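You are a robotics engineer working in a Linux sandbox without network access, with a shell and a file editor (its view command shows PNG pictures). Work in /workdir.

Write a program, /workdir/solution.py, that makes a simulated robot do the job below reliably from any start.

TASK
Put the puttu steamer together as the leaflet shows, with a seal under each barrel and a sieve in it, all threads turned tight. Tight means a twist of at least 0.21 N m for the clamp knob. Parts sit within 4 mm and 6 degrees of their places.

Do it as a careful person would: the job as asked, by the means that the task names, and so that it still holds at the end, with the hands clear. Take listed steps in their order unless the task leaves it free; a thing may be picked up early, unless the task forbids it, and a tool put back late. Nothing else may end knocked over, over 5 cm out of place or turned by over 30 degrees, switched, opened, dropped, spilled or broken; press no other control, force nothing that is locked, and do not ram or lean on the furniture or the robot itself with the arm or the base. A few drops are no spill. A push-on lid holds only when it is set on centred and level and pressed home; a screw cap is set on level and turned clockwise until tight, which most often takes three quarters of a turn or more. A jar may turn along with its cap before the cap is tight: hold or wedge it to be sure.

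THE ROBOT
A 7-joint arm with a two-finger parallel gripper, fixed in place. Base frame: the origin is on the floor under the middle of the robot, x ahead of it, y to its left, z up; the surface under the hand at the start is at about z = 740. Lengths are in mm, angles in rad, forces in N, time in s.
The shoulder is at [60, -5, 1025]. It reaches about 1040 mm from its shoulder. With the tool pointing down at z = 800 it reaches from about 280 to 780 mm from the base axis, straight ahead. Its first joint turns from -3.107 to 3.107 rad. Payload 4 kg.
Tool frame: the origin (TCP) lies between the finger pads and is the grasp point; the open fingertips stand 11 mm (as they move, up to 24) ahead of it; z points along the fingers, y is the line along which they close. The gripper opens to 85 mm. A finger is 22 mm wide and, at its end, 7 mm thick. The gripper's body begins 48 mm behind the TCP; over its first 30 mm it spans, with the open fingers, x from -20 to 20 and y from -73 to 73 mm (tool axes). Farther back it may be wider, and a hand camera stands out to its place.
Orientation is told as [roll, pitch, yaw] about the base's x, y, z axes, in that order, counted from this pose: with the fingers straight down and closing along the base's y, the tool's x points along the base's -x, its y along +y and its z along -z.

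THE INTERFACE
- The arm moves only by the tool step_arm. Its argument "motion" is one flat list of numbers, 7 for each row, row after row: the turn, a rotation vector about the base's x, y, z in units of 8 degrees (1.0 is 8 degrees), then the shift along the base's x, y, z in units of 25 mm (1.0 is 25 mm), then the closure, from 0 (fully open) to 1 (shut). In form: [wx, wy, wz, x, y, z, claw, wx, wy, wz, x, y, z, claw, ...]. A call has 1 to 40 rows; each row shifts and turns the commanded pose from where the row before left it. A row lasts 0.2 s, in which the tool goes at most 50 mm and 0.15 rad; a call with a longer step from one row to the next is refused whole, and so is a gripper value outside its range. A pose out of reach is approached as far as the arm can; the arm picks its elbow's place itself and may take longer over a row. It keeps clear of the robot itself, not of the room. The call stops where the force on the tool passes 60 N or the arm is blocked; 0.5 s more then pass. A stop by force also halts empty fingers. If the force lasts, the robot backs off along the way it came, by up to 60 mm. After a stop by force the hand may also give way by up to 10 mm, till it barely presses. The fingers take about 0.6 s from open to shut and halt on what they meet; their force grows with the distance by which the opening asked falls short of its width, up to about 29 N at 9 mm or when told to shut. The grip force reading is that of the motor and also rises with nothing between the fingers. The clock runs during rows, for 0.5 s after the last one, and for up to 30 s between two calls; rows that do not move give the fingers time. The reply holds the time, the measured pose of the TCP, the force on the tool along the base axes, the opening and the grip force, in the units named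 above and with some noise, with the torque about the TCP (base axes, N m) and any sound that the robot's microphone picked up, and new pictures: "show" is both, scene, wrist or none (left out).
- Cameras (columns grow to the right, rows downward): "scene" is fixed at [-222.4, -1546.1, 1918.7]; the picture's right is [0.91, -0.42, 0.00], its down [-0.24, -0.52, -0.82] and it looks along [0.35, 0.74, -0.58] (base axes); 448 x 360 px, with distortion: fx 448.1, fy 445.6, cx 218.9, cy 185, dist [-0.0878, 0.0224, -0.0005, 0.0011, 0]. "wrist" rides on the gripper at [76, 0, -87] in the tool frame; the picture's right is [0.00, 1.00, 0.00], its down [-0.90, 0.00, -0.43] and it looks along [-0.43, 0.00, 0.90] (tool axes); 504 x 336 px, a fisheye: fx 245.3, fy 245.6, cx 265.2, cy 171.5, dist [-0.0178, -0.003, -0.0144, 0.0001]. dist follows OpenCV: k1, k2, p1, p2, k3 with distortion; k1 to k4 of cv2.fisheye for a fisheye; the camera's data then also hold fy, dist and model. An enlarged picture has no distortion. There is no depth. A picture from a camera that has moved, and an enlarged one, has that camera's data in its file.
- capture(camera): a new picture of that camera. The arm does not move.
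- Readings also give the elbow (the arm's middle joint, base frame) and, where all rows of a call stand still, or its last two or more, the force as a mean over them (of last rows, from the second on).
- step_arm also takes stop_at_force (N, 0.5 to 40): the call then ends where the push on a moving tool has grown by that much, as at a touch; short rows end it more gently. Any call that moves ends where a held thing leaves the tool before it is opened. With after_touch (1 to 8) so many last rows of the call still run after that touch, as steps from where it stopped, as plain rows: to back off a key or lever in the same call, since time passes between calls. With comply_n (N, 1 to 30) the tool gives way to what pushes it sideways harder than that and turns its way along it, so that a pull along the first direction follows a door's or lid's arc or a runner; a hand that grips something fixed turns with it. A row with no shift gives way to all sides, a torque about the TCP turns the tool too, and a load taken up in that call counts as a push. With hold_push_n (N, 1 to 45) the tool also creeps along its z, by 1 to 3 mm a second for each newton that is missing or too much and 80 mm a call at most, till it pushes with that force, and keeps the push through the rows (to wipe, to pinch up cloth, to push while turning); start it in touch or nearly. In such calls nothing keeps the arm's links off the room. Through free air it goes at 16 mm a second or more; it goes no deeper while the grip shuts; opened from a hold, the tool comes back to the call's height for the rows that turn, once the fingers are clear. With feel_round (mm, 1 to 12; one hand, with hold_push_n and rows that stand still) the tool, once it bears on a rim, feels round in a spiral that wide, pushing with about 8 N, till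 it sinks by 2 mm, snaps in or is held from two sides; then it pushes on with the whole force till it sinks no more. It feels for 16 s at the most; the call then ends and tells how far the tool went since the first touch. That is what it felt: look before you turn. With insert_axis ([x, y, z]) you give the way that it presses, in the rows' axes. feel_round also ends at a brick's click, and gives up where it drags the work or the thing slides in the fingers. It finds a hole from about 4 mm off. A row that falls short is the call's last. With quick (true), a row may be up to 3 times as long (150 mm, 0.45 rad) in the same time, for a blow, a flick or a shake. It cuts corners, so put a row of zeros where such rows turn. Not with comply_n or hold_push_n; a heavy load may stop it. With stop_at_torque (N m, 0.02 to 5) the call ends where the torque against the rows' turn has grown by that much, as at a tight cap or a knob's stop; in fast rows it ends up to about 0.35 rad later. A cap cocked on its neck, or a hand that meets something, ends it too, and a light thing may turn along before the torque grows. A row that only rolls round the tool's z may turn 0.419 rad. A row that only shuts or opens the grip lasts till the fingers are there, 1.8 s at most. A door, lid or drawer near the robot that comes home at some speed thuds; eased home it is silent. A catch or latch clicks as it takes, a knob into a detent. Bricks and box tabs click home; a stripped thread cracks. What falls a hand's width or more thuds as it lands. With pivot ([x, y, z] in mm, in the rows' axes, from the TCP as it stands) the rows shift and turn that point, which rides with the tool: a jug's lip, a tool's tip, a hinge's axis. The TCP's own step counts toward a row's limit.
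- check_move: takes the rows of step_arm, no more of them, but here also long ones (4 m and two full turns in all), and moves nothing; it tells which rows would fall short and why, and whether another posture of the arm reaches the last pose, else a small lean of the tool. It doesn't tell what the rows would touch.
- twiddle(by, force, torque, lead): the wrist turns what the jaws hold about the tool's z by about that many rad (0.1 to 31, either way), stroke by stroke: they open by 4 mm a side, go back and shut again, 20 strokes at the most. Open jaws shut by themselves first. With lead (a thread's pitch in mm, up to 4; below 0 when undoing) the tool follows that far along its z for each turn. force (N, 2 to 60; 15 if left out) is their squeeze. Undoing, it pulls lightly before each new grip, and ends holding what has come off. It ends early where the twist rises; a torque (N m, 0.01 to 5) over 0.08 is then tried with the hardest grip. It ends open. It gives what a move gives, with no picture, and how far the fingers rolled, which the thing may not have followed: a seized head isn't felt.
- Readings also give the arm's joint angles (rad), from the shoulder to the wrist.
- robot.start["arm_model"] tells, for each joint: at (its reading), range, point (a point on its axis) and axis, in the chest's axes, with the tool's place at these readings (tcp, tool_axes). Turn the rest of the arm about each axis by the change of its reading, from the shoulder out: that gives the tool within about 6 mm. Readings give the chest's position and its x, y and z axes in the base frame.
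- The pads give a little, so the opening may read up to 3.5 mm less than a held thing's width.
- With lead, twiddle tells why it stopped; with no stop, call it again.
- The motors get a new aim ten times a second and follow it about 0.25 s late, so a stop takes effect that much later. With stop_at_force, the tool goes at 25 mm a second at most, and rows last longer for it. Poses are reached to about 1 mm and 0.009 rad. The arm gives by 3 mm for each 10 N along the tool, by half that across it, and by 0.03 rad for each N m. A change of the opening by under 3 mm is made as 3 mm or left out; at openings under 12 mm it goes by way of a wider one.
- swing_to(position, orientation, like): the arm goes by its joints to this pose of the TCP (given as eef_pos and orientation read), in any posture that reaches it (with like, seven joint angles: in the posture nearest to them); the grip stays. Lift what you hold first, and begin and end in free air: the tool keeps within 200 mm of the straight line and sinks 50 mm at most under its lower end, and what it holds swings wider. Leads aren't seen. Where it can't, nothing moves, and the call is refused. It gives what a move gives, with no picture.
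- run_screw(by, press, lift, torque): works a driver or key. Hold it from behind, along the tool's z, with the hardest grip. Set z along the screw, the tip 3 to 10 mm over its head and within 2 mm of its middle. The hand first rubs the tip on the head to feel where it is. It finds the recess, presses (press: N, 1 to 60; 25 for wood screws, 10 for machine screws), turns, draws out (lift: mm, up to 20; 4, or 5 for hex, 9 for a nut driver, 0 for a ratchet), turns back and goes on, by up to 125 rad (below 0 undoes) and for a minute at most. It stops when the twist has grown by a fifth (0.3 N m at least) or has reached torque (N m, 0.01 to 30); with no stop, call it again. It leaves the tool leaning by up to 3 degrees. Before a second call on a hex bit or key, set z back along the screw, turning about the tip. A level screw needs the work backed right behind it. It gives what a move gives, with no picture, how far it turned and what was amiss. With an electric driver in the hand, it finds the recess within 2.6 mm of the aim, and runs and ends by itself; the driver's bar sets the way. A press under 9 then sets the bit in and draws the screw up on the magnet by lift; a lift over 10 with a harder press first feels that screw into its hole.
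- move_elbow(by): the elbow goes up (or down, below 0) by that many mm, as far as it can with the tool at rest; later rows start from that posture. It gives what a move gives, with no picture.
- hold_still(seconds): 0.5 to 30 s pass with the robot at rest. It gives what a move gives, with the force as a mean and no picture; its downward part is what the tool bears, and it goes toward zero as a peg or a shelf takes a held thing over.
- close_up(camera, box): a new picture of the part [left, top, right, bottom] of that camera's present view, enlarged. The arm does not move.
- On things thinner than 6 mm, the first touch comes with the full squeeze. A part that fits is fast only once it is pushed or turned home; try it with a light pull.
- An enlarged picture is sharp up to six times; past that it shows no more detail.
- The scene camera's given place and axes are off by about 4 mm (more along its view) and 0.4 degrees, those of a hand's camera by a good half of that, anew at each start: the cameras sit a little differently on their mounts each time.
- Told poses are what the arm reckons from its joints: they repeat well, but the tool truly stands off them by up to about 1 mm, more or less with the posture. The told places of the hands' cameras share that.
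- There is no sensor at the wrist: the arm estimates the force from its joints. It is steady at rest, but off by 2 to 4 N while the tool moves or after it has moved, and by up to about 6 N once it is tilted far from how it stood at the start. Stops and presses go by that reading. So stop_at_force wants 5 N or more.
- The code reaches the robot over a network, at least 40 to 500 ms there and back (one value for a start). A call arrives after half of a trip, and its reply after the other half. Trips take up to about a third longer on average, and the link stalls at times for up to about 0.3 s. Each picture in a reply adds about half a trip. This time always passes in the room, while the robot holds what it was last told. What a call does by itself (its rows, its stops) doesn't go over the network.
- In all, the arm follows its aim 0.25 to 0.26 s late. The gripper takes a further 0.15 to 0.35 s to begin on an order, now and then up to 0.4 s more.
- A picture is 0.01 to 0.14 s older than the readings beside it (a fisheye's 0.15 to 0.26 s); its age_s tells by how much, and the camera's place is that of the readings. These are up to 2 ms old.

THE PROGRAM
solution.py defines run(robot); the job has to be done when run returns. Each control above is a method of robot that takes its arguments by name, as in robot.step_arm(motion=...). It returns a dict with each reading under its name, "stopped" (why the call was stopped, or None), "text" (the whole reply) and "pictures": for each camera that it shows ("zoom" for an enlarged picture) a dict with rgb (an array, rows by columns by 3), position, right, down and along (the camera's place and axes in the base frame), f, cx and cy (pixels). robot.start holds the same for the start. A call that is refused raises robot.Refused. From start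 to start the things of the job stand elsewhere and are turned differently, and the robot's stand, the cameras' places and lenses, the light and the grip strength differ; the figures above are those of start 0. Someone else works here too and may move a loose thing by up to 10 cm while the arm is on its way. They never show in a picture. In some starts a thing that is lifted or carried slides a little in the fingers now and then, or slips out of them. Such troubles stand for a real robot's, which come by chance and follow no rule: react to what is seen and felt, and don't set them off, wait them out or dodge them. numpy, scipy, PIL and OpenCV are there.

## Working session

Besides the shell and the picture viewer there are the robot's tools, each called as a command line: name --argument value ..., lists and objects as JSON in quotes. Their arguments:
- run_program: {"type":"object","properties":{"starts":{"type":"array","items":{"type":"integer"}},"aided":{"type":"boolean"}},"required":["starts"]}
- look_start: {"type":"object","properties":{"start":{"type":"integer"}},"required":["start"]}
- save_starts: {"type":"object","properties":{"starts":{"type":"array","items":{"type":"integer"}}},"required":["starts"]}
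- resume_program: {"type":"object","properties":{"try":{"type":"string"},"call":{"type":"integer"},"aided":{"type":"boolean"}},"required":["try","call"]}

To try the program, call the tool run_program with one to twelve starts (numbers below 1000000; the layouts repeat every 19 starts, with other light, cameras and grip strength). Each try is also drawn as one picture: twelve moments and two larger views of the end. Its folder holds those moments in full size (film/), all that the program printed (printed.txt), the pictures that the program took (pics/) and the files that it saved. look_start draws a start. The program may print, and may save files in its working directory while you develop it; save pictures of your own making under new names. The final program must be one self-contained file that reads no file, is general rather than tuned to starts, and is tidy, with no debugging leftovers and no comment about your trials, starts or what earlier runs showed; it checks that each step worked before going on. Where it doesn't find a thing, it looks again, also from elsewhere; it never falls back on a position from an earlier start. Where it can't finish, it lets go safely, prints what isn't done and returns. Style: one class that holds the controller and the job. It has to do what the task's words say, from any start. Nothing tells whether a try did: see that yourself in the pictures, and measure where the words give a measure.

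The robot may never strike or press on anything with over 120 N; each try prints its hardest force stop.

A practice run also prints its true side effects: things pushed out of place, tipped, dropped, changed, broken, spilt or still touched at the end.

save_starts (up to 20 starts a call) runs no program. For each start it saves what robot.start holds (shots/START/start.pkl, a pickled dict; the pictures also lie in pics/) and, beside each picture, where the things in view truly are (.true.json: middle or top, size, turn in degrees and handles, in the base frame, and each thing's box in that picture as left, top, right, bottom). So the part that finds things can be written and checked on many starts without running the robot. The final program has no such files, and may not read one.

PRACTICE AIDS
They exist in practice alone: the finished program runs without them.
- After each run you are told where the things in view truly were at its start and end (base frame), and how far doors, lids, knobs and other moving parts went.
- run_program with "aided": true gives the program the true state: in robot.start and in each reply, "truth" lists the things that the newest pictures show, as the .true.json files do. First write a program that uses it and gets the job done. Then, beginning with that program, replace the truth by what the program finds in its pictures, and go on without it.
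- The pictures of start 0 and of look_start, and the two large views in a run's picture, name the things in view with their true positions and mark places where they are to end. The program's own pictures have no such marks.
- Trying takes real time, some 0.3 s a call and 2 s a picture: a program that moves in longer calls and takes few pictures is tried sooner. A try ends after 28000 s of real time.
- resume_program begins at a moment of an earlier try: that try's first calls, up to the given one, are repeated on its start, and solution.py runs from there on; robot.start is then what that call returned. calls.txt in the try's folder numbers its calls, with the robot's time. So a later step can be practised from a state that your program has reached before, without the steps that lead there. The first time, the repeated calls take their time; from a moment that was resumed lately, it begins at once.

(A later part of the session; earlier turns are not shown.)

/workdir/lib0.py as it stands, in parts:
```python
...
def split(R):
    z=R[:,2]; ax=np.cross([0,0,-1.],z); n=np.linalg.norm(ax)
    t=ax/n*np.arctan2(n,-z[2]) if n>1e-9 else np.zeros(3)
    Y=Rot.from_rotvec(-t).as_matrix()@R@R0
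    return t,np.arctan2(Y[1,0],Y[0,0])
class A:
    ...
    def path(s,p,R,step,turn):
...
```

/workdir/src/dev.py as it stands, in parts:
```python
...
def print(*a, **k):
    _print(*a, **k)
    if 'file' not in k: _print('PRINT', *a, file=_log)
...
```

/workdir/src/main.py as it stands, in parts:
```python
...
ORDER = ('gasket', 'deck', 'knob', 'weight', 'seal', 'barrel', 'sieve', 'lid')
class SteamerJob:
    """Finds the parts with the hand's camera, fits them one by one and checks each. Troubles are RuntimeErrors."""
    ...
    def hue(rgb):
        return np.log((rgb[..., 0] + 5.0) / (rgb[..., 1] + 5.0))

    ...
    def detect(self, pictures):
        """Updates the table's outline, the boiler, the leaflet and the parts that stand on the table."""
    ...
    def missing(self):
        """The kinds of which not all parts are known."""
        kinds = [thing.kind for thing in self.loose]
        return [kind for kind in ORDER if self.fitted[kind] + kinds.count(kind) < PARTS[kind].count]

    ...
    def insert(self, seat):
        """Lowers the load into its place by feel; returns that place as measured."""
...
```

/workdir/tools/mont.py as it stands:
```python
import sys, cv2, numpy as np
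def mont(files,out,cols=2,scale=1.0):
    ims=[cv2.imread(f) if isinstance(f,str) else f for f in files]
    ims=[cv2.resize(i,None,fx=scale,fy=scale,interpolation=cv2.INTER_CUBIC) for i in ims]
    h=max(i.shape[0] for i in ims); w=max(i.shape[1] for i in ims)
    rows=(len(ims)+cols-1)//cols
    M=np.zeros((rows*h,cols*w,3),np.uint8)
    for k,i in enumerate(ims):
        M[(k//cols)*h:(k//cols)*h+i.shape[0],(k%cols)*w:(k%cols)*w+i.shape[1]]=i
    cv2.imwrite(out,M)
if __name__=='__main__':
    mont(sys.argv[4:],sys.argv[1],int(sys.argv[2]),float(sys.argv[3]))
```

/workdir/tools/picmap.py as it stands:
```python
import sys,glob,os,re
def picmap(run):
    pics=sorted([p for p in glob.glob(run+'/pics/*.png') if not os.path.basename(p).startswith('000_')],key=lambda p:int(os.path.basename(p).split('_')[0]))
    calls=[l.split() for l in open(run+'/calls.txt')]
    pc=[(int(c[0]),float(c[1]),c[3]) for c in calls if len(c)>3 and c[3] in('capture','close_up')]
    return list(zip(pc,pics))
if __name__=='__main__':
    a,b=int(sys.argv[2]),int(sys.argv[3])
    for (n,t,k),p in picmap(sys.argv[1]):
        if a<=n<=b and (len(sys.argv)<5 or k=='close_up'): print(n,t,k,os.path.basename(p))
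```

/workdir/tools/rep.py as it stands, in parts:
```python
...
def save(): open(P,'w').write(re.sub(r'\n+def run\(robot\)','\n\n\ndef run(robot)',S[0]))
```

View /tmp/m.png

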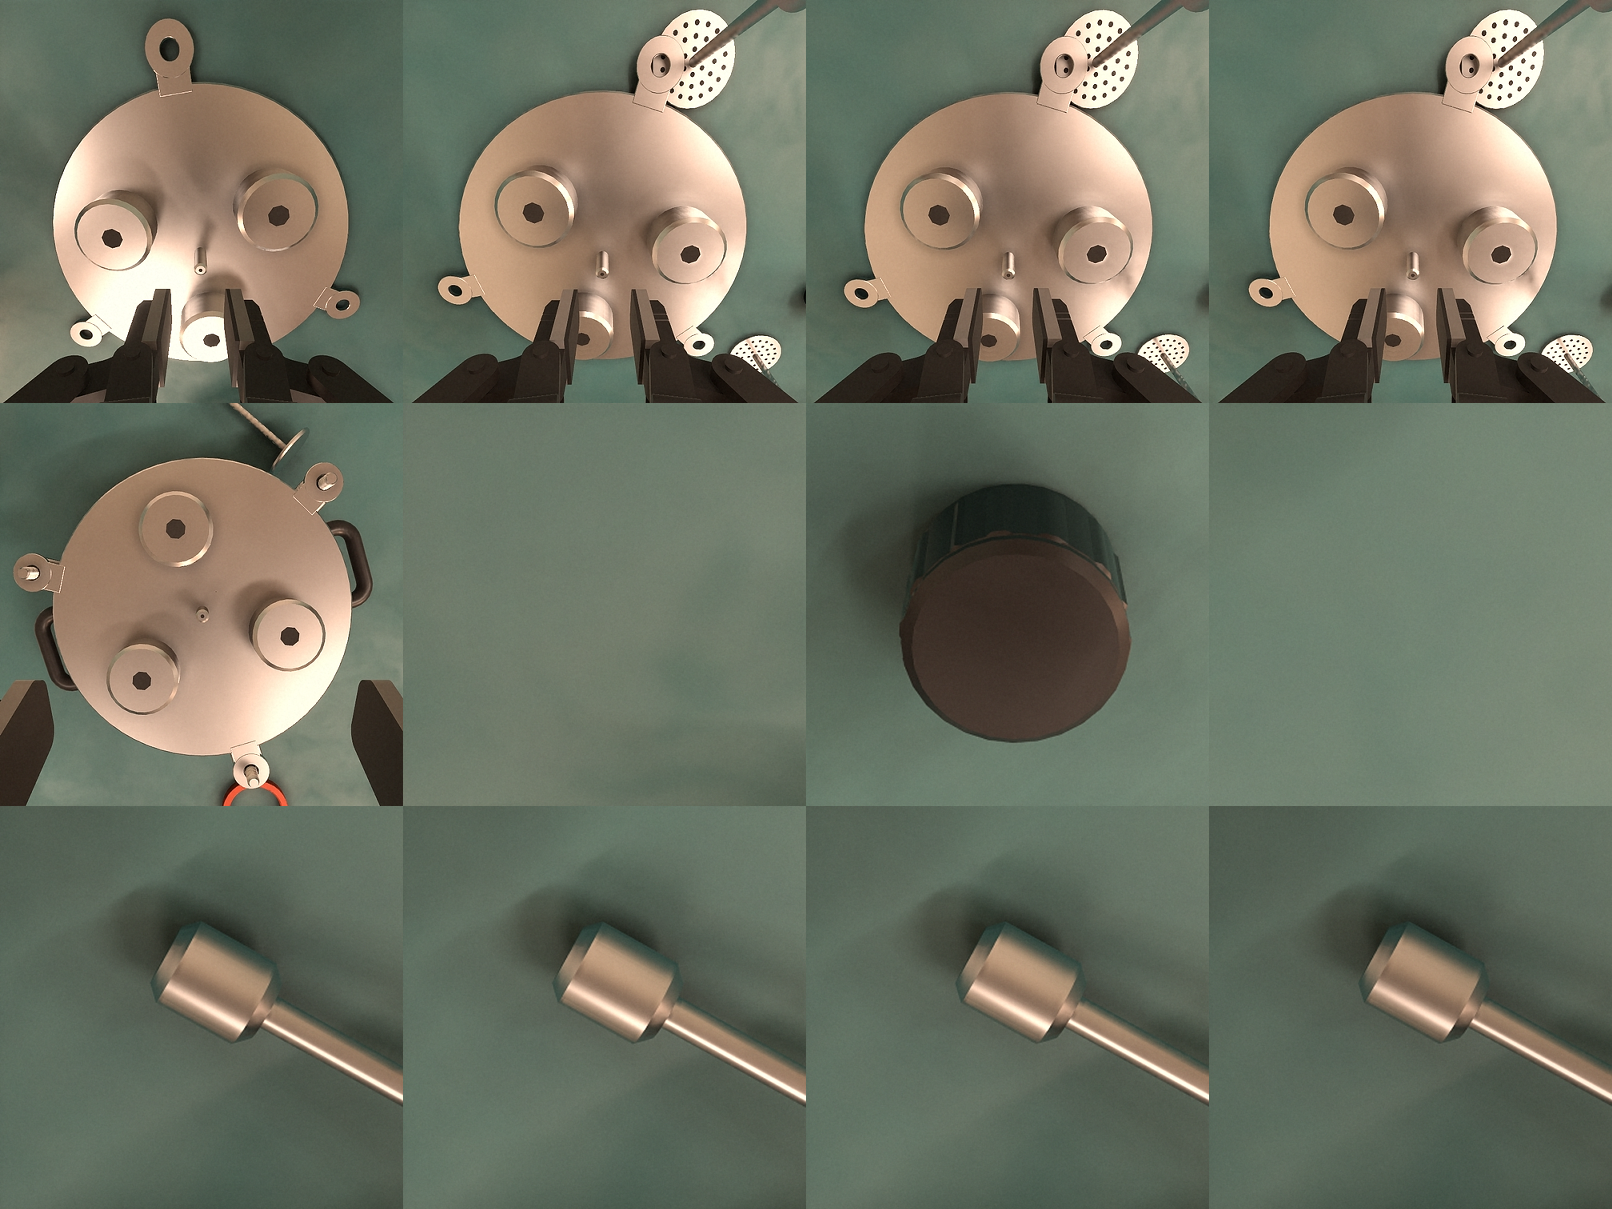

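```bash
cd /workdir; cat > tools/replay.py <<'E'
import sys,json,numpy as np,cv2
sys.path[:0]=['/workdir/src','/workdir/tools']
from picmap import picmap
import importlib,os
main=importlib.import_module(os.environ.get('M','main'))
globals().update({k:v for k,v in vars(main).items() if not k.startswith('__')})
np.set_printoptions(precision=2,suppress=True,linewidth=200)
def load(p):
    d=json.load(open(p[:-4]+'.json'))
    for k in('position','right','down','along'): d[k]=np.array(d[k])
    d['rgb']=cv2.imread(p)[...,::-1].copy(); return d
def pics(run,a,b): return [load(p) for (n,t,k),p in picmap(run) if a<=n<=b and k=='capture']
def job(pictures):
    j=SteamerJob.__new__(SteamerJob); j.mount=np.zeros(6); j.fitted=dict.fromkeys(ORDER,0); j.steamer=None; j.leaflet=None; j.loose=[]; j.refuted=[]
    hues=j.hue(np.array([p['rgb'] for p in pictures[:2]])); j.mat_hue=np.median(hues[hues<-0.2]); j.pictures=pictures
    return j
def show(j):
    print('steamer',j.steamer,'hue',j.mat_hue,'missing',j.missing())
    for t in j.loose: print('  ',t.kind,t.pose[[0,1,5]])
E
python3 - <<'E'
import sys; sys.path.insert(0,'/workdir/tools')
from replay import *
R='runs/048_start111'
P=pics(R,1,30); j=job(P); print(len(P))
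j.detect(P[:8]); show(j)
j.detect(P); show(j)
j.fitted['gasket']=1
P=pics(R,77,102); j.detect(P); show(j)
P=pics(R,135,164); j.detect(P); show(j)
E
P=runs/048_start111/pics; python3 tools/mont.py /tmp/m.png 3 1.2 $P/002_wrist.png $P/005_wrist.png $P/007_wrist.png $P/009_wrist.png $P/012_wrist.png $P/015_wrist.png $P/017_wrist.png $P/020_wrist.png $P/023_wrist.png
```

```text
14
steamer [ 451.25 -118.75  740.      0.      0.      3.19] hue -0.21868920096482944 missing ['seal', 'sieve', 'lid']
   deck [541.25 148.75   1.17]
   gasket [ 511.25 -373.75    0.  ]
   seal [486.25 361.25   0.  ]
   seal [256.25 318.75   0.  ]
   lid [ 613.75 -596.25    0.  ]
   weight [261.25 106.25   0.  ]
   knob [421.25 141.25   0.  ]
   knob [588.75 253.75   0.  ]
   knob [601.25  51.25   0.  ]
   barrel [348.75 238.75   0.  ]
   barrel [396.25 328.75   0.  ]
   barrel [376.25 433.75   0.  ]
steamer [ 451.25 -118.75  740.      0.      0.      3.19] hue -0.21868920096482944 missing ['weight', 'seal', 'barrel', 'sieve', 'lid']
   deck [541.25 148.75   1.18]
   gasket [ 511.25 -373.75    0.  ]
   seal [486.25 361.25   0.  ]
   lid [ 611.25 -596.25    0.  ]
   knob [588.75 251.25   0.  ]
   knob [423.75 141.25   0.  ]
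   knob [601.25  51.25   0.  ]
   barrel [348.75 238.75   0.  ]
   barrel [396.25 328.75   0.  ]
steamer [ 451.25 -118.75  740.      0.      0.      3.19] hue -0.21868920096482944 missing ['weight', 'seal', 'barrel', 'sieve', 'lid']
   deck [541.25 148.75   5.29]
   seal [486.25 361.25   0.  ]
   lid [ 611.25 -596.25    0.  ]
   knob [601.25  48.75   0.  ]
   knob [593.75 248.75   0.  ]
   knob [423.75 143.75   0.  ]
   barrel [348.75 238.75   0.  ]
   barrel [396.25 328.75   0.  ]
steamer [ 451.25 -118.75  740.      0.      0.      3.19] hue -0.21868920096482944 missing ['knob', 'weight', 'seal', 'sieve', 'lid']
   deck [ 486.25 -421.25    4.34]
   seal [486.25 361.25   0.  ]
   lid [ 611.25 -596.25    0.  ]
   knob [ 596.25 -388.75    0.  ]
   knob [ 431.25 -601.25    0.  ]
   barrel [348.75 238.75   0.  ]
   barrel [376.25 433.75   0.  ]
   barrel [396.25 328.75   0.  ]
```

View /tmp/m.png

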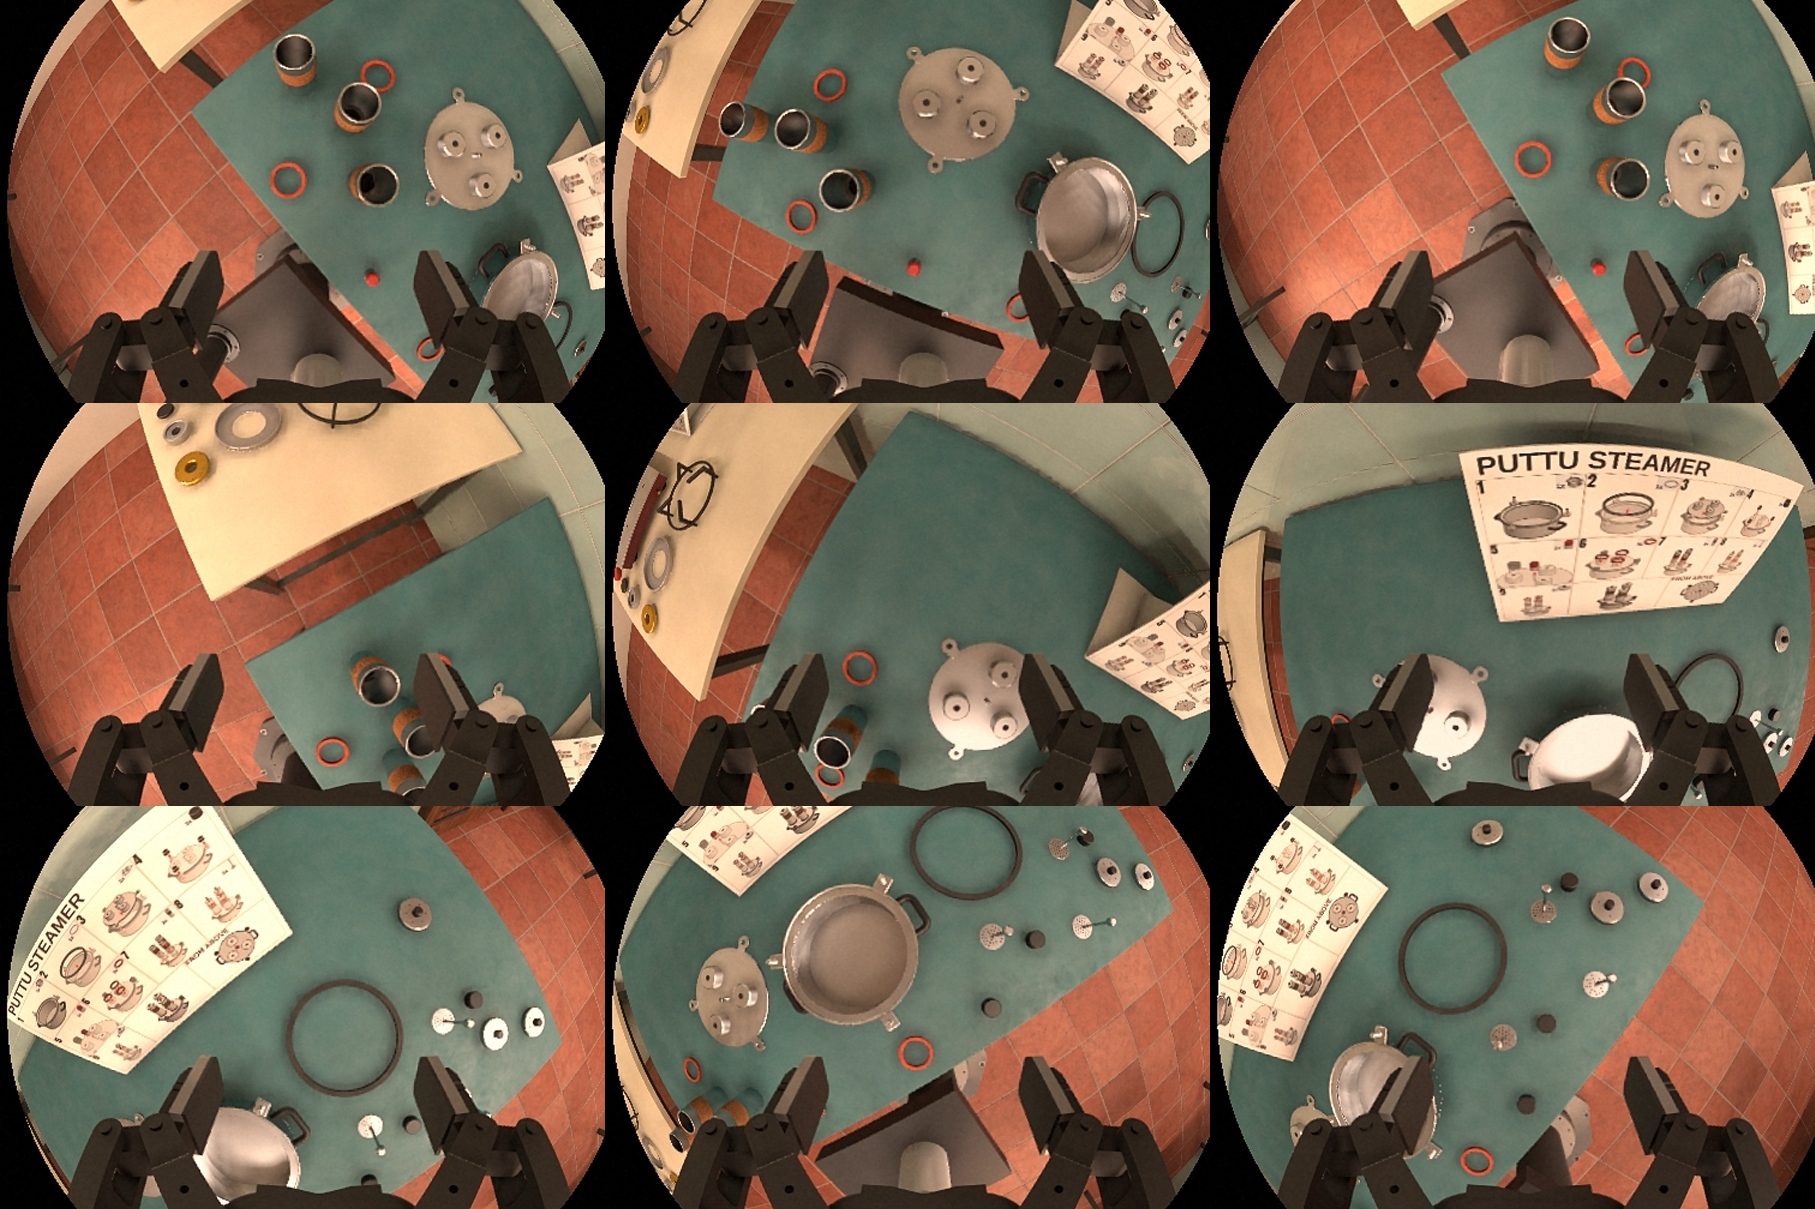

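```bash
cd /workdir; ls shots | wc -l; ls shots | tr '\n' ' '; ls runs | tr '\n' ' ' | cut -c1-3000; python3 - <<'E'
import sys,glob; sys.path.insert(0,'/workdir/tools')
from replay import *
for R in sorted(glob.glob('runs/042_*')+glob.glob('runs/048_*')):
    P=pics(R,1,16)
    out=[]
    for p in P:
        rgb=cv2.GaussianBlur(p['rgb'].astype(np.float32),(0,0),1.5); h=SteamerJob.hue(rgb); b=np.log((rgb[...,2]+5)/(rgb[...,1]+5))
        ok=(rgb[...,1]>30)&(h<0)
        hist,e=np.histogram(h[ok],bins=50,range=(-1,0)); m=e[hist.argmax()]+0.01
        sel=ok&(abs(h-m)<0.05)
        out.append((m,np.median(b[sel]),np.median(rgb[...,1][sel])))
    out=np.array(out); rgb=P[0]['rgb'].astype(float)
    f=rgb[290:320,80:130].reshape(-1,3).mean(0)
    print(R[-3:],'mode',out[:,0],'b',np.median(out[:,1]).round(2),'G',np.median(out[:,2]).round(),'old',round(job(P).mat_hue,2),'finger',f)
E
```

```text
19
0 1 10 11 12 13 14 15 16 17 18 2 3 4 5 6 7 8 9 002_start1 003_start4 004_start4 005_start4 006_start4 007_start4 008_start4 009_start4 010_start4 011_start4 012_start4 013_start4 014_start4 015_start4 016_start4 017_start0 017_start1 017_start10 017_start11 017_start12 017_start15 017_start17 017_start18 017_start2 017_start3 017_start6 017_start9 018_start2 018_start4 019_start10 019_start17 019_start2 019_start4 020_start10 020_start17 020_start2 020_start4 021_start4 022_start4 023_start10 024_start10 024_start17 024_start2 024_start4 025_start17 026_start4 027_start0 027_start1 027_start11 027_start12 027_start13 027_start14 027_start3 027_start5 027_start6 027_start7 027_start8 027_start9 028_start0 028_start10 028_start16 028_start3 028_start7 028_start9 029_start0 029_start13 029_start14 029_start15 029_start16 029_start18 029_start2 029_start4 029_start5 029_start6 029_start8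 029_start9 030_start5 031_start13 032_start9 033_start6 034_start0 034_start1 034_start11 034_start2 034_start3 034_start4 034_start7 034_start8 035_start0 035_start1 035_start11 035_start2 035_start3 035_start4 035_start7 035_start8 036_start0 036_start1 036_start11 036_start14 036_start16 036_start2 036_start3 036_start4 036_start7 036_start8 037_start1 037_start10 037_start12 037_start15 037_start17 037_start18 037_start2 037_start3 037_start4 037_start8 038_start19 038_start20 038_start21 038_start22 038_start23 038_start24 038_start25 038_start26 038_start27 038_start28 038_start29 038_start30 039_start19 039_start20 039_start21 039_start22 039_start25 039_start26 039_start27 039_start28 039_start31 039_start32 040_start22 041_start26 042_start100 042_start101 042_start102 042_start103 042_start104 042_start105 042_start106 042_start107 042_start108 042_start109 043_start102 043_start109 044_start102 045_start105 046_start33 046_start34 046_start35 046_start36 046_start37 046_start38 047_start38 048_start110 048_start111 048_start112 048_start113 048_start114 048_start115 048_start116 048_start117 048_start118 048_start119 
100 mode [-0.01 -0.01 -0.01 -0.01 -0.01 -0.01] b -0.07 G 89.0 old -0.39 finger [26.63 24.35 21.33]
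101 mode [-0.35 -0.35 -0.33 -0.35 -0.33 -0.35 -0.35] b -0.02 G 90.0 old -0.33 finger [35.31 31.29 27.47]
102 mode [-0.31 -0.31 -0.31 -0.33 -0.09 -0.31 -0.31] b -0.1 G 94.0 old -0.3 finger [31.01 25.46 19.71]
103 mode [-0.33 -0.33 -0.31 -0.33 -0.33 -0.11 -0.27] b -0.04 G 89.0 old -0.3 finger [31.08 25.52 21.48]
104 mode [-0.01 -0.01 -0.01 -0.17 -0.19] b -0.07 G 67.0 old -0.37 finger [29.   27.33 24.7 ]
105 mode [-0.35 -0.35 -0.37 -0.01 -0.01] b -0.06 G 132.0 old -0.33 finger [43.   40.   34.68]
106 mode [-0.35 -0.35 -0.35 -0.33 -0.15] b -0.02 G 91.0 old -0.33 finger [36.08 30.98 26.89]
107 mode [-0.09 -0.09 -0.11] b 0.01 G 85.0 old -0.47 finger [26.8  28.88 29.46]
108 mode [-0.39 -0.37 -0.39 -0.35 -0.01] b -0.04 G 96.0 old -0.36 finger [37.8  33.68 29.61]
109 mode [-0.01 -0.39 -0.01 -0.39 -0.01 -0.03 -0.41 -0.01] b -0.05 G 84.0 old -0.4 finger [26.95 26.25 23.64]
110 mode [-0.39 -0.37 -0.39 -0.41 -0.39 -0.39] b -0.03 G 89.0 old -0.38 finger [24.2  21.54 18.44]
111 mode [-0.19 -0.19 -0.17 -0.19 -0.19 -0.17 -0.19 -0.19] b -0.14 G 103.0 old -0.22 finger [59.87 43.72 34.05]
112 mode [-0.01 -0.01 -0.01 -0.19] b -0.0 G 77.0 old -0.39 finger [31.3  29.7  29.08]
113 mode [-0.35 -0.35 -0.35 -0.13 -0.13 -0.33] b -0.04 G 94.0 old -0.32 finger [31.97 25.41 20.93]
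114 mode [-0.09 -0.09 -0.09 -0.07 -0.07] b -0.07 G 92.0 old -0.47 finger [34.62 35.58 32.13]
115 mode [-0.03 -0.01 -0.03 -0.43 -0.41 -0.41 -0.41 -0.01] b -0.04 G 78.0 old -0.41 finger [33.57 32.58 29.78]
116 mode [-0.37 -0.37 -0.37 -0.37 -0.33 -0.35 -0.35] b -0.0 G 102.0 old -0.35 finger [34.65 29.39 26.87]
117 mode [-0.01 -0.01 -0.01 -0.01 -0.41] b -0.04 G 108.0 old -0.37 finger [61.   57.   53.04]
118 mode [-0.37 -0.35 -0.35 -0.35 -0.33] b -0.01 G 95.0 old -0.33 finger [35.25 30.39 27.46]
119 mode [-0.33 -0.33 -0.33 -0.35 -0.33 -0.33 -0.33 -0.33] b 0.01 G 111.0 old -0.32 finger [47.31 39.71 36.4 ]
```

save_starts --starts '[200,201,202,203,204,205,206,207,208,209,210,211,212,213,214,215,216,217,218,219]'

```text
shots/200: start.pkl, pics/000_scene.true.json, pics/000_wrist.true.json
shots/201: start.pkl, pics/000_scene.true.json, pics/000_wrist.true.json
shots/202: start.pkl, pics/000_scene.true.json, pics/000_wrist.true.json
shots/203: start.pkl, pics/000_scene.true.json, pics/000_wrist.true.json
shots/204: start.pkl, pics/000_scene.true.json, pics/000_wrist.true.json
shots/205: start.pkl, pics/000_scene.true.json, pics/000_wrist.true.json
shots/206: start.pkl, pics/000_scene.true.json, pics/000_wrist.true.json
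shots/207: start.pkl, pics/000_scene.true.json, pics/000_wrist.true.json
shots/208: start.pkl, pics/000_scene.true.json, pics/000_wrist.true.json
shots/209: start.pkl, pics/000_scene.true.json, pics/000_wrist.true.json
shots/210: start.pkl, pics/000_scene.true.json, pics/000_wrist.true.json
shots/211: start.pkl, pics/000_scene.true.json, pics/000_wrist.true.json
shots/212: start.pkl, pics/000_scene.true.json, pics/000_wrist.true.json
shots/213: start.pkl, pics/000_scene.true.json, pics/000_wrist.true.json
shots/214: start.pkl, pics/000_scene.true.json, pics/000_wrist.true.json
shots/215: start.pkl, pics/000_scene.true.json, pics/000_wrist.true.json
shots/216: start.pkl, pics/000_scene.true.json, pics/000_wrist.true.json
shots/217: start.pkl, pics/000_scene.true.json, pics/000_wrist.true.json
shots/218: start.pkl, pics/000_scene.true.json, pics/000_wrist.true.json
shots/219: start.pkl, pics/000_scene.true.json, pics/000_wrist.true.json
```

save_starts --starts '[220,221,222,223,224,225,226,227,228,229,230,231,232,233,234,235,236,237,238,239]'

```text
shots/220: start.pkl, pics/000_scene.true.json, pics/000_wrist.true.json
shots/221: start.pkl, pics/000_scene.true.json, pics/000_wrist.true.json
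shots/222: start.pkl, pics/000_scene.true.json, pics/000_wrist.true.json
shots/223: start.pkl, pics/000_scene.true.json, pics/000_wrist.true.json
shots/224: start.pkl, pics/000_scene.true.json, pics/000_wrist.true.json
shots/225: start.pkl, pics/000_scene.true.json, pics/000_wrist.true.json
shots/226: start.pkl, pics/000_scene.true.json, pics/000_wrist.true.json
shots/227: start.pkl, pics/000_scene.true.json, pics/000_wrist.true.json
shots/228: start.pkl, pics/000_scene.true.json, pics/000_wrist.true.json
shots/229: start.pkl, pics/000_scene.true.json, pics/000_wrist.true.json
shots/230: start.pkl, pics/000_scene.true.json, pics/000_wrist.true.json
shots/231: start.pkl, pics/000_scene.true.json, pics/000_wrist.true.json
shots/232: start.pkl, pics/000_scene.true.json, pics/000_wrist.true.json
shots/233: start.pkl, pics/000_scene.true.json, pics/000_wrist.true.json
shots/234: start.pkl, pics/000_scene.true.json, pics/000_wrist.true.json
shots/235: start.pkl, pics/000_scene.true.json, pics/000_wrist.true.json
shots/236: start.pkl, pics/000_scene.true.json, pics/000_wrist.true.json
shots/237: start.pkl, pics/000_scene.true.json, pics/000_wrist.true.json
shots/238: start.pkl, pics/000_scene.true.json, pics/000_wrist.true.json
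shots/239: start.pkl, pics/000_scene.true.json, pics/000_wrist.true.json
```

save_starts --starts '[240,241,242,243,244,245,246,247,248,249,250,251,252,253,254,255,256,257,258,259]'

```text
shots/240: start.pkl, pics/000_scene.true.json, pics/000_wrist.true.json
shots/241: start.pkl, pics/000_scene.true.json, pics/000_wrist.true.json
shots/242: start.pkl, pics/000_scene.true.json, pics/000_wrist.true.json
shots/243: start.pkl, pics/000_scene.true.json, pics/000_wrist.true.json
shots/244: start.pkl, pics/000_scene.true.json, pics/000_wrist.true.json
shots/245: start.pkl, pics/000_scene.true.json, pics/000_wrist.true.json
shots/246: start.pkl, pics/000_scene.true.json, pics/000_wrist.true.json
shots/247: start.pkl, pics/000_scene.true.json, pics/000_wrist.true.json
shots/248: start.pkl, pics/000_scene.true.json, pics/000_wrist.true.json
shots/249: start.pkl, pics/000_scene.true.json, pics/000_wrist.true.json
shots/250: start.pkl, pics/000_scene.true.json, pics/000_wrist.true.json
shots/251: start.pkl, pics/000_scene.true.json, pics/000_wrist.true.json
shots/252: start.pkl, pics/000_scene.true.json, pics/000_wrist.true.json
shots/253: start.pkl, pics/000_scene.true.json, pics/000_wrist.true.json
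shots/254: start.pkl, pics/000_scene.true.json, pics/000_wrist.true.json
shots/255: start.pkl, pics/000_scene.true.json, pics/000_wrist.true.json
shots/256: start.pkl, pics/000_scene.true.json, pics/000_wrist.true.json
shots/257: start.pkl, pics/000_scene.true.json, pics/000_wrist.true.json
shots/258: start.pkl, pics/000_scene.true.json, pics/000_wrist.true.json
shots/259: start.pkl, pics/000_scene.true.json, pics/000_wrist.true.json
```

save_starts --starts '[260,261,262,263,264,265,266,267,268,269,270,271,272,273,274,275,276,277,278,279]'

```text
shots/260: start.pkl, pics/000_scene.true.json, pics/000_wrist.true.json
shots/261: start.pkl, pics/000_scene.true.json, pics/000_wrist.true.json
shots/262: start.pkl, pics/000_scene.true.json, pics/000_wrist.true.json
shots/263: start.pkl, pics/000_scene.true.json, pics/000_wrist.true.json
shots/264: start.pkl, pics/000_scene.true.json, pics/000_wrist.true.json
shots/265: start.pkl, pics/000_scene.true.json, pics/000_wrist.true.json
shots/266: start.pkl, pics/000_scene.true.json, pics/000_wrist.true.json
shots/267: start.pkl, pics/000_scene.true.json, pics/000_wrist.true.json
shots/268: start.pkl, pics/000_scene.true.json, pics/000_wrist.true.json
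shots/269: start.pkl, pics/000_scene.true.json, pics/000_wrist.true.json
shots/270: start.pkl, pics/000_scene.true.json, pics/000_wrist.true.json
shots/271: start.pkl, pics/000_scene.true.json, pics/000_wrist.true.json
shots/272: start.pkl, pics/000_scene.true.json, pics/000_wrist.true.json
shots/273: start.pkl, pics/000_scene.true.json, pics/000_wrist.true.json
shots/274: start.pkl, pics/000_scene.true.json, pics/000_wrist.true.json
shots/275: start.pkl, pics/000_scene.true.json, pics/000_wrist.true.json
shots/276: start.pkl, pics/000_scene.true.json, pics/000_wrist.true.json
shots/277: start.pkl, pics/000_scene.true.json, pics/000_wrist.true.json
shots/278: start.pkl, pics/000_scene.true.json, pics/000_wrist.true.json
shots/279: start.pkl, pics/000_scene.true.json, pics/000_wrist.true.json
```

save_starts --starts '[280,281,282,283,284,285,286,287,288,289,290,291,292,293,294,295,296,297,298,299]'

```text
shots/280: start.pkl, pics/000_scene.true.json, pics/000_wrist.true.json
shots/281: start.pkl, pics/000_scene.true.json, pics/000_wrist.true.json
shots/282: start.pkl, pics/000_scene.true.json, pics/000_wrist.true.json
shots/283: start.pkl, pics/000_scene.true.json, pics/000_wrist.true.json
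shots/284: start.pkl, pics/000_scene.true.json, pics/000_wrist.true.json
shots/285: start.pkl, pics/000_scene.true.json, pics/000_wrist.true.json
shots/286: start.pkl, pics/000_scene.true.json, pics/000_wrist.true.json
shots/287: start.pkl, pics/000_scene.true.json, pics/000_wrist.true.json
shots/288: start.pkl, pics/000_scene.true.json, pics/000_wrist.true.json
shots/289: start.pkl, pics/000_scene.true.json, pics/000_wrist.true.json
shots/290: start.pkl, pics/000_scene.true.json, pics/000_wrist.true.json
shots/291: start.pkl, pics/000_scene.true.json, pics/000_wrist.true.json
shots/292: start.pkl, pics/000_scene.true.json, pics/000_wrist.true.json
shots/293: start.pkl, pics/000_scene.true.json, pics/000_wrist.true.json
shots/294: start.pkl, pics/000_scene.true.json, pics/000_wrist.true.json
shots/295: start.pkl, pics/000_scene.true.json, pics/000_wrist.true.json
shots/296: start.pkl, pics/000_scene.true.json, pics/000_wrist.true.json
shots/297: start.pkl, pics/000_scene.true.json, pics/000_wrist.true.json
shots/298: start.pkl, pics/000_scene.true.json, pics/000_wrist.true.json
shots/299: start.pkl, pics/000_scene.true.json, pics/000_wrist.true.json
```

```bash
cd /workdir; cat > tools/t_cast.py <<'E'
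import sys,glob,pickle; sys.path.insert(0,'/workdir/tools')
from replay import *
rows=[]
for f in sorted(glob.glob('shots/*/start.pkl'),key=lambda f:int(f.split('/')[1])):
    p=pickle.load(open(f,'rb'))['pictures']['wrist']
    raw=p['rgb'].astype(np.float32); rgb=cv2.GaussianBlur(raw,(0,0),1.5); h=SteamerJob.hue(rgb)
    low=np.percentile(h,5); sel=h<low+0.15; m=np.median(h[sel])
    b=np.median(np.log((rgb[...,2]+5)/(rgb[...,1]+5))[sel]); G=np.median(rgb[...,1][sel])
    noise=np.median(abs(raw-rgb)[sel][:,1])*1.48
    fin=rgb[290:320,80:130].reshape(-1,3).mean(0)
    rows.append((int(f.split('/')[1]),m,b,G,noise,sel.mean(),SteamerJob.hue(fin),fin[1],(raw.max(2)>250).mean()))
rows=np.array(rows); np.set_printoptions(precision=3)
print('start mat b G noise share finger fingerG sat')
for c in (1,2,3,4,5,7,8):
    o=np.argsort(rows[:,c]); print('col',c,'pct',np.percentile(rows[:,c],[0,5,25,50,75,95,100])); print('   low',rows[o[:5]][:,[0,c]].ravel(),' high',rows[o[-5:]][:,[0,c]].ravel())
print(np.percentile(rows[:,1]-rows[:,6],[0,5,50,95,100]))
np.save('/tmp/cast.npy',rows)
E
python3 tools/t_cast.py; ls tools; sed -n 1,200p src/dev.py
```

```text
start mat b G noise share finger fingerG sat
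col 1 pct [-0.451 -0.421 -0.388 -0.364 -0.343 -0.311 -0.299]
   low [271.     -0.451  12.     -0.443  15.     -0.436   6.     -0.426   5.     -0.422]  high [ 13.     -0.304 226.     -0.3   212.     -0.3   245.     -0.299 210.     -0.299]
col 2 pct [-0.096 -0.084 -0.048 -0.023  0.002  0.033  0.046]
   low [ 16.     -0.096 212.     -0.093 211.     -0.091 210.     -0.087 280.     -0.085]  high [250.      0.034 203.      0.045 278.      0.045  15.      0.045  12.      0.046]
col 3 pct [ 75.47   81.069  92.475  97.47  108.181 117.385 126.621]
   low [ 16.     75.47  253.     76.788   1.     76.988 236.     79.122 216.     80.232]  high [278.    119.181 243.    121.81  283.    122.555 274.    122.742 291.    126.621]
col 4 pct [0.741 0.798 1.008 1.341 1.801 2.289 2.469]
   low [272.      0.741 208.      0.75  286.      0.762  10.      0.772 253.      0.78 ]  high [218.      2.326 277.      2.368 227.      2.401 243.      2.463 271.      2.469]
col 5 pct [0.215 0.306 0.367 0.403 0.419 0.466 0.489]
   low [288.      0.215 251.      0.254 262.      0.258 269.      0.264 234.      0.279]  high [229.      0.468 219.      0.476 248.      0.482 289.      0.486 214.      0.489]
col 7 pct [22.142 24.936 30.268 33.929 38.377 48.201 54.148]
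   low [253.     22.142   6.     23.234 286.     23.928 262.     24.314 249.     24.561]  high [282.     48.739 225.     49.007  17.     52.063 295.     53.575 292.     54.148]
col 8 pct [0.    0.    0.    0.    0.001 0.023 0.05 ]
   low [ 1.  0.  3.  0.  9.  0.  8.  0. 14.  0.]  high [207.      0.026 225.      0.029 224.      0.03  274.      0.045 290.      0.05 ]
[-0.473 -0.425 -0.397 -0.345 -0.321]
__pycache__
ba.py
cal1.py
det0.py
det1.py
geo.py
last.sh
m1.py
m2.py
m3.py
mk.sh
mont.py
picmap.py
rep.py
replay.py
show.sh
t_102.py
t_b.py
t_bar.py
t_bar2.py
t_cal2.py
t_cast.py
t_chart.py
t_det.py
t_det2.py
t_false.py
t_lid.py
t_lid2.py
t_load.py
t_load2.py
t_loc.py
t_mem.py
t_plan.py
t_slide.py
t_stem.py
t_stray.py
t_stray3.py
t_sus.py
t_sv.py
t_thr.py
t_tw.py


# ======================= development harness =======================
import pickle as _pk, sys as _sys, os as _os, traceback as _tb, time as _time
np.set_printoptions(precision=2, suppress=True, linewidth=220)
_log = open('log.txt', 'w', buffering=1)
_os.makedirs('fits', exist_ok=True)
_N = {'nozzle seal':'seal','boiler gasket':'gasket','barrel sieve':'sieve','clamp knob':'knob','puttu barrel':'barrel','nozzle deck':'deck','vent weight':'weight','barrel lid':'lid'}
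class _Spy:
    def __init__(s, r): s._r = r; s.start = r.start; s.Refused = r.Refused; s.n = 0; s.truth = None; s.clock = 0
    def __getattr__(s, name):
        f = getattr(s._r, name)
        def g(**kw):
            s.n += 1
            r = f(**kw)
            if r.get('truth') is not None:
                s.truth = r['truth']; seen = s.__dict__.setdefault('seen', [])
                for t in s.truth:
                    c = np.array(t['centre'])
                    if not any(n == t['name'] and np.linalg.norm(c - o) < 8 for n, o in seen):
                        seen.append((t['name'], c))
                        if s.n > 20 and c[2] < 815 and not (s.job.load and _N.get(t['name']) == s.job.load.kind and np.linalg.norm(c - s.job.position) < 140): print('NEWPLACE', f'#{s.n}', t['name'], c, t['tilt'], file=_log)
            s.clock = r.get('clock', s.clock)
            if name == 'step_arm':
                ex = [l[:110] for l in r['text'].split('\n') if not l.startswith(('clock','eef','orien','ft_','torque','grip_','joint','elbow','chest')) and l.strip()]
                g_ = {k: v for k, v in kw.items() if k != 'motion'}
                print(f"  #{s.n} t{s.clock} rows{len(kw['motion'])//7} {g_ or ''} p{r['eef_pos']} F{r['ft_force']} T{r['torque'][2]} w{r['grip_width']} j7 {r['joint angles'][6]} e{np.round(r['elbow']).astype(int).tolist()} {ex or ''}", file=_log)
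                j = s.__dict__.get('job')
                if j and j.load and s.truth and j.load.kind != 'deck':
                    j.read(r); lp = j.load_pose(); mid = lp[:3] + j.axes(lp)[:, 2] * PARTS[j.load.kind].height / 2
                    c = [t for t in s.truth if _N.get(t['name']) == j.load.kind]
                    if c:
                        t = min(c, key=lambda t: np.linalg.norm(t['centre'] - mid)); d = j.rotation.T @ (t['centre'] - mid)
                        if 2.5 < np.linalg.norm(d) < 45 or (np.linalg.norm(d) < 45 and t['tilt'] > 2): print('HELD', f'#{s.n}', j.load.kind, d, 'tilt', t['tilt'], file=_log)
            if name == 'swing_to': print(f"ELBOW #{s.n} t{s.clock} {r['elbow']} {r['eef_pos']} {r['joint angles']} {r['stopped']}", file=_log)
            return r
        return g
_print = print
def print(*a, **k):
    _print(*a, **k)
    if 'file' not in k: _print('PRINT', *a, file=_log)
def _wrap(cls):
    cnt = [0]
    om = cls.measure
    def measure(s, kind, pose, spans, slack):
        t0 = _time.process_time()
        out = om(s, kind, pose, spans, slack); res, share, pic = out
        who = _sys._getframe(1).f_code.co_name; cnt[0] += 1
        tr = ''
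        if s.robot.truth and kind in ORDER:
            c = [np.array(t['centre']) for t in s.robot.truth if _N.get(t['name']) == kind]
            if c:
                c = min(c, key=lambda c: np.hypot(*(c[:2] - res[:2]))) - [0, 0, PARTS[kind].height / 2]
                if kind == 'deck': c = c - 13.6 * s.heading(res[5] + THIRDS)[np.argmin(np.linalg.norm(c - 13.6 * s.heading(res[5] + THIRDS) - res[:3], axis=1))]
                if np.hypot(*(c[:2] - res[:2])) < 30: tr = f'err {res[:3] - c}'
        name = f'{cnt[0]:03d}_{who}_{kind}'
        print(f"FIT {name} #{s.robot.n} share {share:.2f} at {res[:3]} d {res[:3] - pose[:3]} {(res[3:] - pose[3:]) * 57.3} {tr}", file=_log)
        o = s.outline(kind); im = pic['rgb'][:, :, ::-1].copy(); org = s.camera(pic)[0]; ax = s.axes(res)
        o = o[o[:, 6] * np.sum((o[:, 3:6] @ ax.T) * (org - res[:3] - o[:, :3] @ ax.T), 1) >= 0]
        for q in s.project(pic, o[:, :3] @ ax.T + res[:3]):
            if np.all(abs(q) < 2000): cv2.circle(im, tuple(np.round(q).astype(int).tolist()), 1, (0, 255, 255), -1)
        cv2.putText(im, f'{name} {share:.2f}', (4, 22), 0, .7, (0, 255, 0), 2)
        cv2.imwrite(f'fits/{name}.jpg', im)
        _pk.dump(dict(pic=pic, kind=kind, pose=np.array(pose), spans=spans, slack=slack, mount=s.mount.copy(), res=res, share=share, who=who, truth=s.robot.truth, hand=(s.position, s.rotation), width=s.reply['grip_width']), open(f'fits/{name}.pkl', 'wb'))
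        return out
    cls.measure = measure
    def after(name, say):
        o = getattr(cls, name)
        def f(s, *a, **k):
            r = o(s, *a, **k); print(name.upper(), f'#{s.robot.n} t{s.robot.clock}', say(s, r, a), file=_log); return r
        setattr(cls, name, f)
    after('detect', lambda s, r, a: (_pk.dump(a[0], open(f'survey{s.robot.n}.pkl', 'wb')), r, s.steamer, s.missing(), [(t.kind[:3], *t.pose[:2].round().astype(int).tolist()) for t in s.loose])[1:])
    after('calibrate', lambda s, r, a: s.mount)
    after('plan_grasp', lambda s, r, a: (a[0].kind, round(s.radius(a[0].pose)), s.to_polar(a[0].pose[:3], r[0])[3:5], r[1]))
    after('plan_placing', lambda s, r, a: s.to_polar(a[0][:3], r)[3:5])
    after('insert', lambda s, r, a: (s.load.kind, round(s.foot_height(), 1), s.load_pose()[:2] - r[:2]))
    def ms(s, r, a):
        ax = s.axes(r[0]); mid = r[0][:3] + ax[:, 2] * PARTS[a[1]].height / 2
        tr = [(t['centre'], t['tilt']) for t in s.robot.truth or [] if _N.get(t['name']) == a[1] and np.linalg.norm(t['centre'] - mid) < 150]
        _pk.dump(dict(views=[(0, 0, v[0], s.robot.truth or [], 0, 0) for v in a[0]], state={k: v for k, v in s.__dict__.items() if k not in ("robot","troubles") and not callable(v)}, target=a[2], reach=a[3], keep=1), open(f'stray_{s.robot.n}_{a[1]}.pkl', 'wb'))
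        return a[1], len(a[0]), f'score {r[1]:.2f}', mid, round(np.degrees(np.hypot(*r[0][3:5]))), tr
    after('match_stray', ms)
    after('suspects', lambda s, r, a: r)
    after('plan_rescue', lambda s, r, a: (a[0].kind, s.to_polar(r[0], r[1]), r[2:]))
    after('set_down', lambda s, r, a: s.here())
    def dump(s, r, a):
        d = {k: v for k, v in s.__dict__.items() if k not in ("robot","troubles") and not callable(v)}; _pk.dump(d, open(f'state{s.robot.n}.pkl', 'wb')); return a
    after('install', dump); after('tighten', dump)
_wrap(SteamerJob)
_RESUME = None
def _state(robot):
    import glob
    best = None
    for f in glob.glob(_RESUME):
        d = _pk.load(open(f, 'rb'))
        e = np.abs(np.array(d['reply']['joint angles']) - robot.start['joint angles']).sum() + np.abs(d['position'] - robot.start['eef_pos']).sum()
        if best is None or e < best[0]: best = (e, f, d)
    print('resume', best[:2], file=_log)
    return best[2]
def run(robot):
    spy = _Spy(robot)
    if _RESUME:
        j = SteamerJob.__new__(SteamerJob); j.__dict__.update(_state(robot)); j.robot = spy; j.troubles = (RuntimeError, robot.Refused)
        j.__dict__.setdefault('offered', False); j.__dict__.setdefault('fruitless', 0); j.__dict__.setdefault('rescues', []); j.__dict__.setdefault('pointing', np.zeros(3)); j.tight = getattr(j, 'tight', False)
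        for t in j.loose: t.__dict__.setdefault('stray', False)
        t0 = j.survey; first = [1]
        j.survey = lambda: None if first and first.pop() else t0()
        j.calibrate = lambda: None; d0 = j.detect; j.pictures = None
        j.detect = lambda p: None if p is None else d0(p)
    else:
        j = SteamerJob(spy)
    spy.job = j
    try:
        j.run()
    except Exception:
        print(_tb.format_exc(), file=_log); print(_tb.format_exc()[-300:])
    t = robot.capture(camera='wrist').get('truth') or []
    print('END', [(x['name'].split()[-1], x['centre'], x['tilt']) for x in t], file=_log)
```

```bash
cd /workdir; cat > /tmp/a.py <<'E'
import sys,glob; sys.path.insert(0,'/workdir/tools')
from replay import *
def est(p):
    rgb=cv2.GaussianBlur(p['rgb'].astype(np.float32),(0,0),1.5); h=SteamerJob.hue(rgb)
    low=np.percentile(h,5); sel=h<low+0.15; fin=rgb[290:320,80:130].reshape(-1,3).mean(0)
    return np.median(h[sel]),SteamerJob.hue(fin),np.median(rgb[...,1][sel])
for R in sorted(glob.glob('runs/042_*')+glob.glob('runs/048_*')):
    P=[load(R+'/pics/000_wrist.png')]+pics(R,1,22)[:7]
    e=np.array([est(p) for p in P]); print(R[-3:],e[:,0],e[:3,1],e[:3,2].round())
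E
python3 /tmp/a.py; python3 tools/mont.py /tmp/m.png 3 1.0 runs/048_start111/pics/000_wrist.png runs/048_start111/pics/002_wrist.png runs/048_start111/pics/000_scene.png shots/210/pics/000_wrist.png runs/048_start114/pics/000_wrist.png runs/048_start114/pics/002_wrist.png
```

```text
100 [-0.41 -0.4  -0.4  -0.4  -0.41 -0.39 -0.41 -0.41] [-0.04  0.07  0.07] [86. 90. 93.]
101 [-0.36 -0.34 -0.33 -0.35 -0.35 -0.35 -0.34 -0.34] [0.04 0.1  0.11] [81. 96. 90.]
102 [-0.31 -0.3  -0.3  -0.29 -0.3  -0.28 -0.3  -0.31] [0.1  0.17 0.17] [82. 87. 99.]
103 [-0.32 -0.3  -0.3  -0.32 -0.33 -0.33 -0.3  -0.31] [0.09 0.17 0.16] [88. 89. 95.]
104 [-0.39 -0.38 -0.38 -0.38 -0.4  -0.4  -0.38 -0.39] [-0.    0.05  0.04] [80. 84. 89.]
105 [-0.34 -0.34 -0.34 -0.34 -0.34 -0.32 -0.33 -0.34] [0.07 0.06 0.06] [137. 131. 139.]
106 [-0.35 -0.34 -0.34 -0.33 -0.34 -0.32 -0.36 -0.35] [0.04 0.13 0.14] [92. 91. 95.]
107 [-0.49 -0.48 -0.47 -0.48 -0.49 -0.49 -0.49] [-0.11 -0.06 -0.06] [87. 99. 95.]
108 [-0.37 -0.37 -0.37 -0.36 -0.37 -0.34 -0.36 -0.37] [0.04 0.1  0.12] [ 95. 103. 107.]
109 [-0.4  -0.4  -0.4  -0.39 -0.4  -0.39 -0.4  -0.41] [-0.01  0.02  0.03] [98. 94. 90.]
110 [-0.39 -0.38 -0.38 -0.39 -0.39 -0.39 -0.38 -0.38] [0.05 0.1  0.1 ] [99. 91. 95.]
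111 [-0.18 -0.18 -0.17 -0.18 -0.19 -0.18 -0.17 -0.17] [0.22 0.28 0.31] [111. 103. 102.]
112 [-0.4  -0.4  -0.4  -0.4  -0.42] [-0.    0.04  0.05] [98. 88. 85.]
113 [-0.34 -0.32 -0.32 -0.33 -0.33 -0.31 -0.31 -0.33] [0.07 0.2  0.19] [96. 96. 98.]
114 [-0.48 -0.48 -0.48 -0.47 -0.48 -0.48 -0.5  -0.49] [-0.13 -0.02 -0.03] [99. 96. 97.]
115 [-0.42 -0.42 -0.4  -0.42 -0.42 -0.42 -0.41 -0.4 ] [0.01 0.02 0.04] [ 99.  93. 100.]
116 [-0.37 -0.35 -0.34 -0.36 -0.37 -0.35 -0.34 -0.35] [-0.01  0.14  0.15] [ 99. 101. 110.]
117 [-0.38 -0.38 -0.36 -0.38 -0.38 -0.37 -0.36 -0.35] [0.   0.06 0.07] [151. 148. 152.]
118 [-0.34 -0.34 -0.33 -0.34 -0.35 -0.34 -0.36 -0.36] [0.02 0.13 0.14] [109. 100. 107.]
119 [-0.33 -0.32 -0.32 -0.33 -0.32 -0.33 -0.33 -0.34] [0.08 0.16 0.17] [112. 113. 115.][ WARN:0@0.031] global loadsave.cpp:275 findDecoder imread_('runs/048_start114/pics/002_wrist.png'): can't open/read file: check file path/integrity
Traceback (most recent call last):
  File "/workdir/tools/mont.py", line 12, in <module>
    mont(sys.argv[4:],sys.argv[1],int(sys.argv[2]),float(sys.argv[3]))
    ~~~~^^^^^^^^^^^^^^^^^^^^^^^^^^^^^^^^^^^^^^^^^^^^^^^^^^^^^^^^^^^^^^
  File "/workdir/tools/mont.py", line 4, in mont
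    ims=[cv2.resize(i,None,fx=scale,fy=scale,interpolation=cv2.INTER_CUBIC) for i in ims]
         ~~~~~~~~~~^^^^^^^^^^^^^^^^^^^^^^^^^^^^^^^^^^^^^^^^^^^^^^^^^^^^^^^^
cv2.error: OpenCV(4.12.0) /io/opencv/modules/imgproc/src/resize.cpp:4208: error: (-215:Assertion failed) !ssize.empty() in function 'resize'
```

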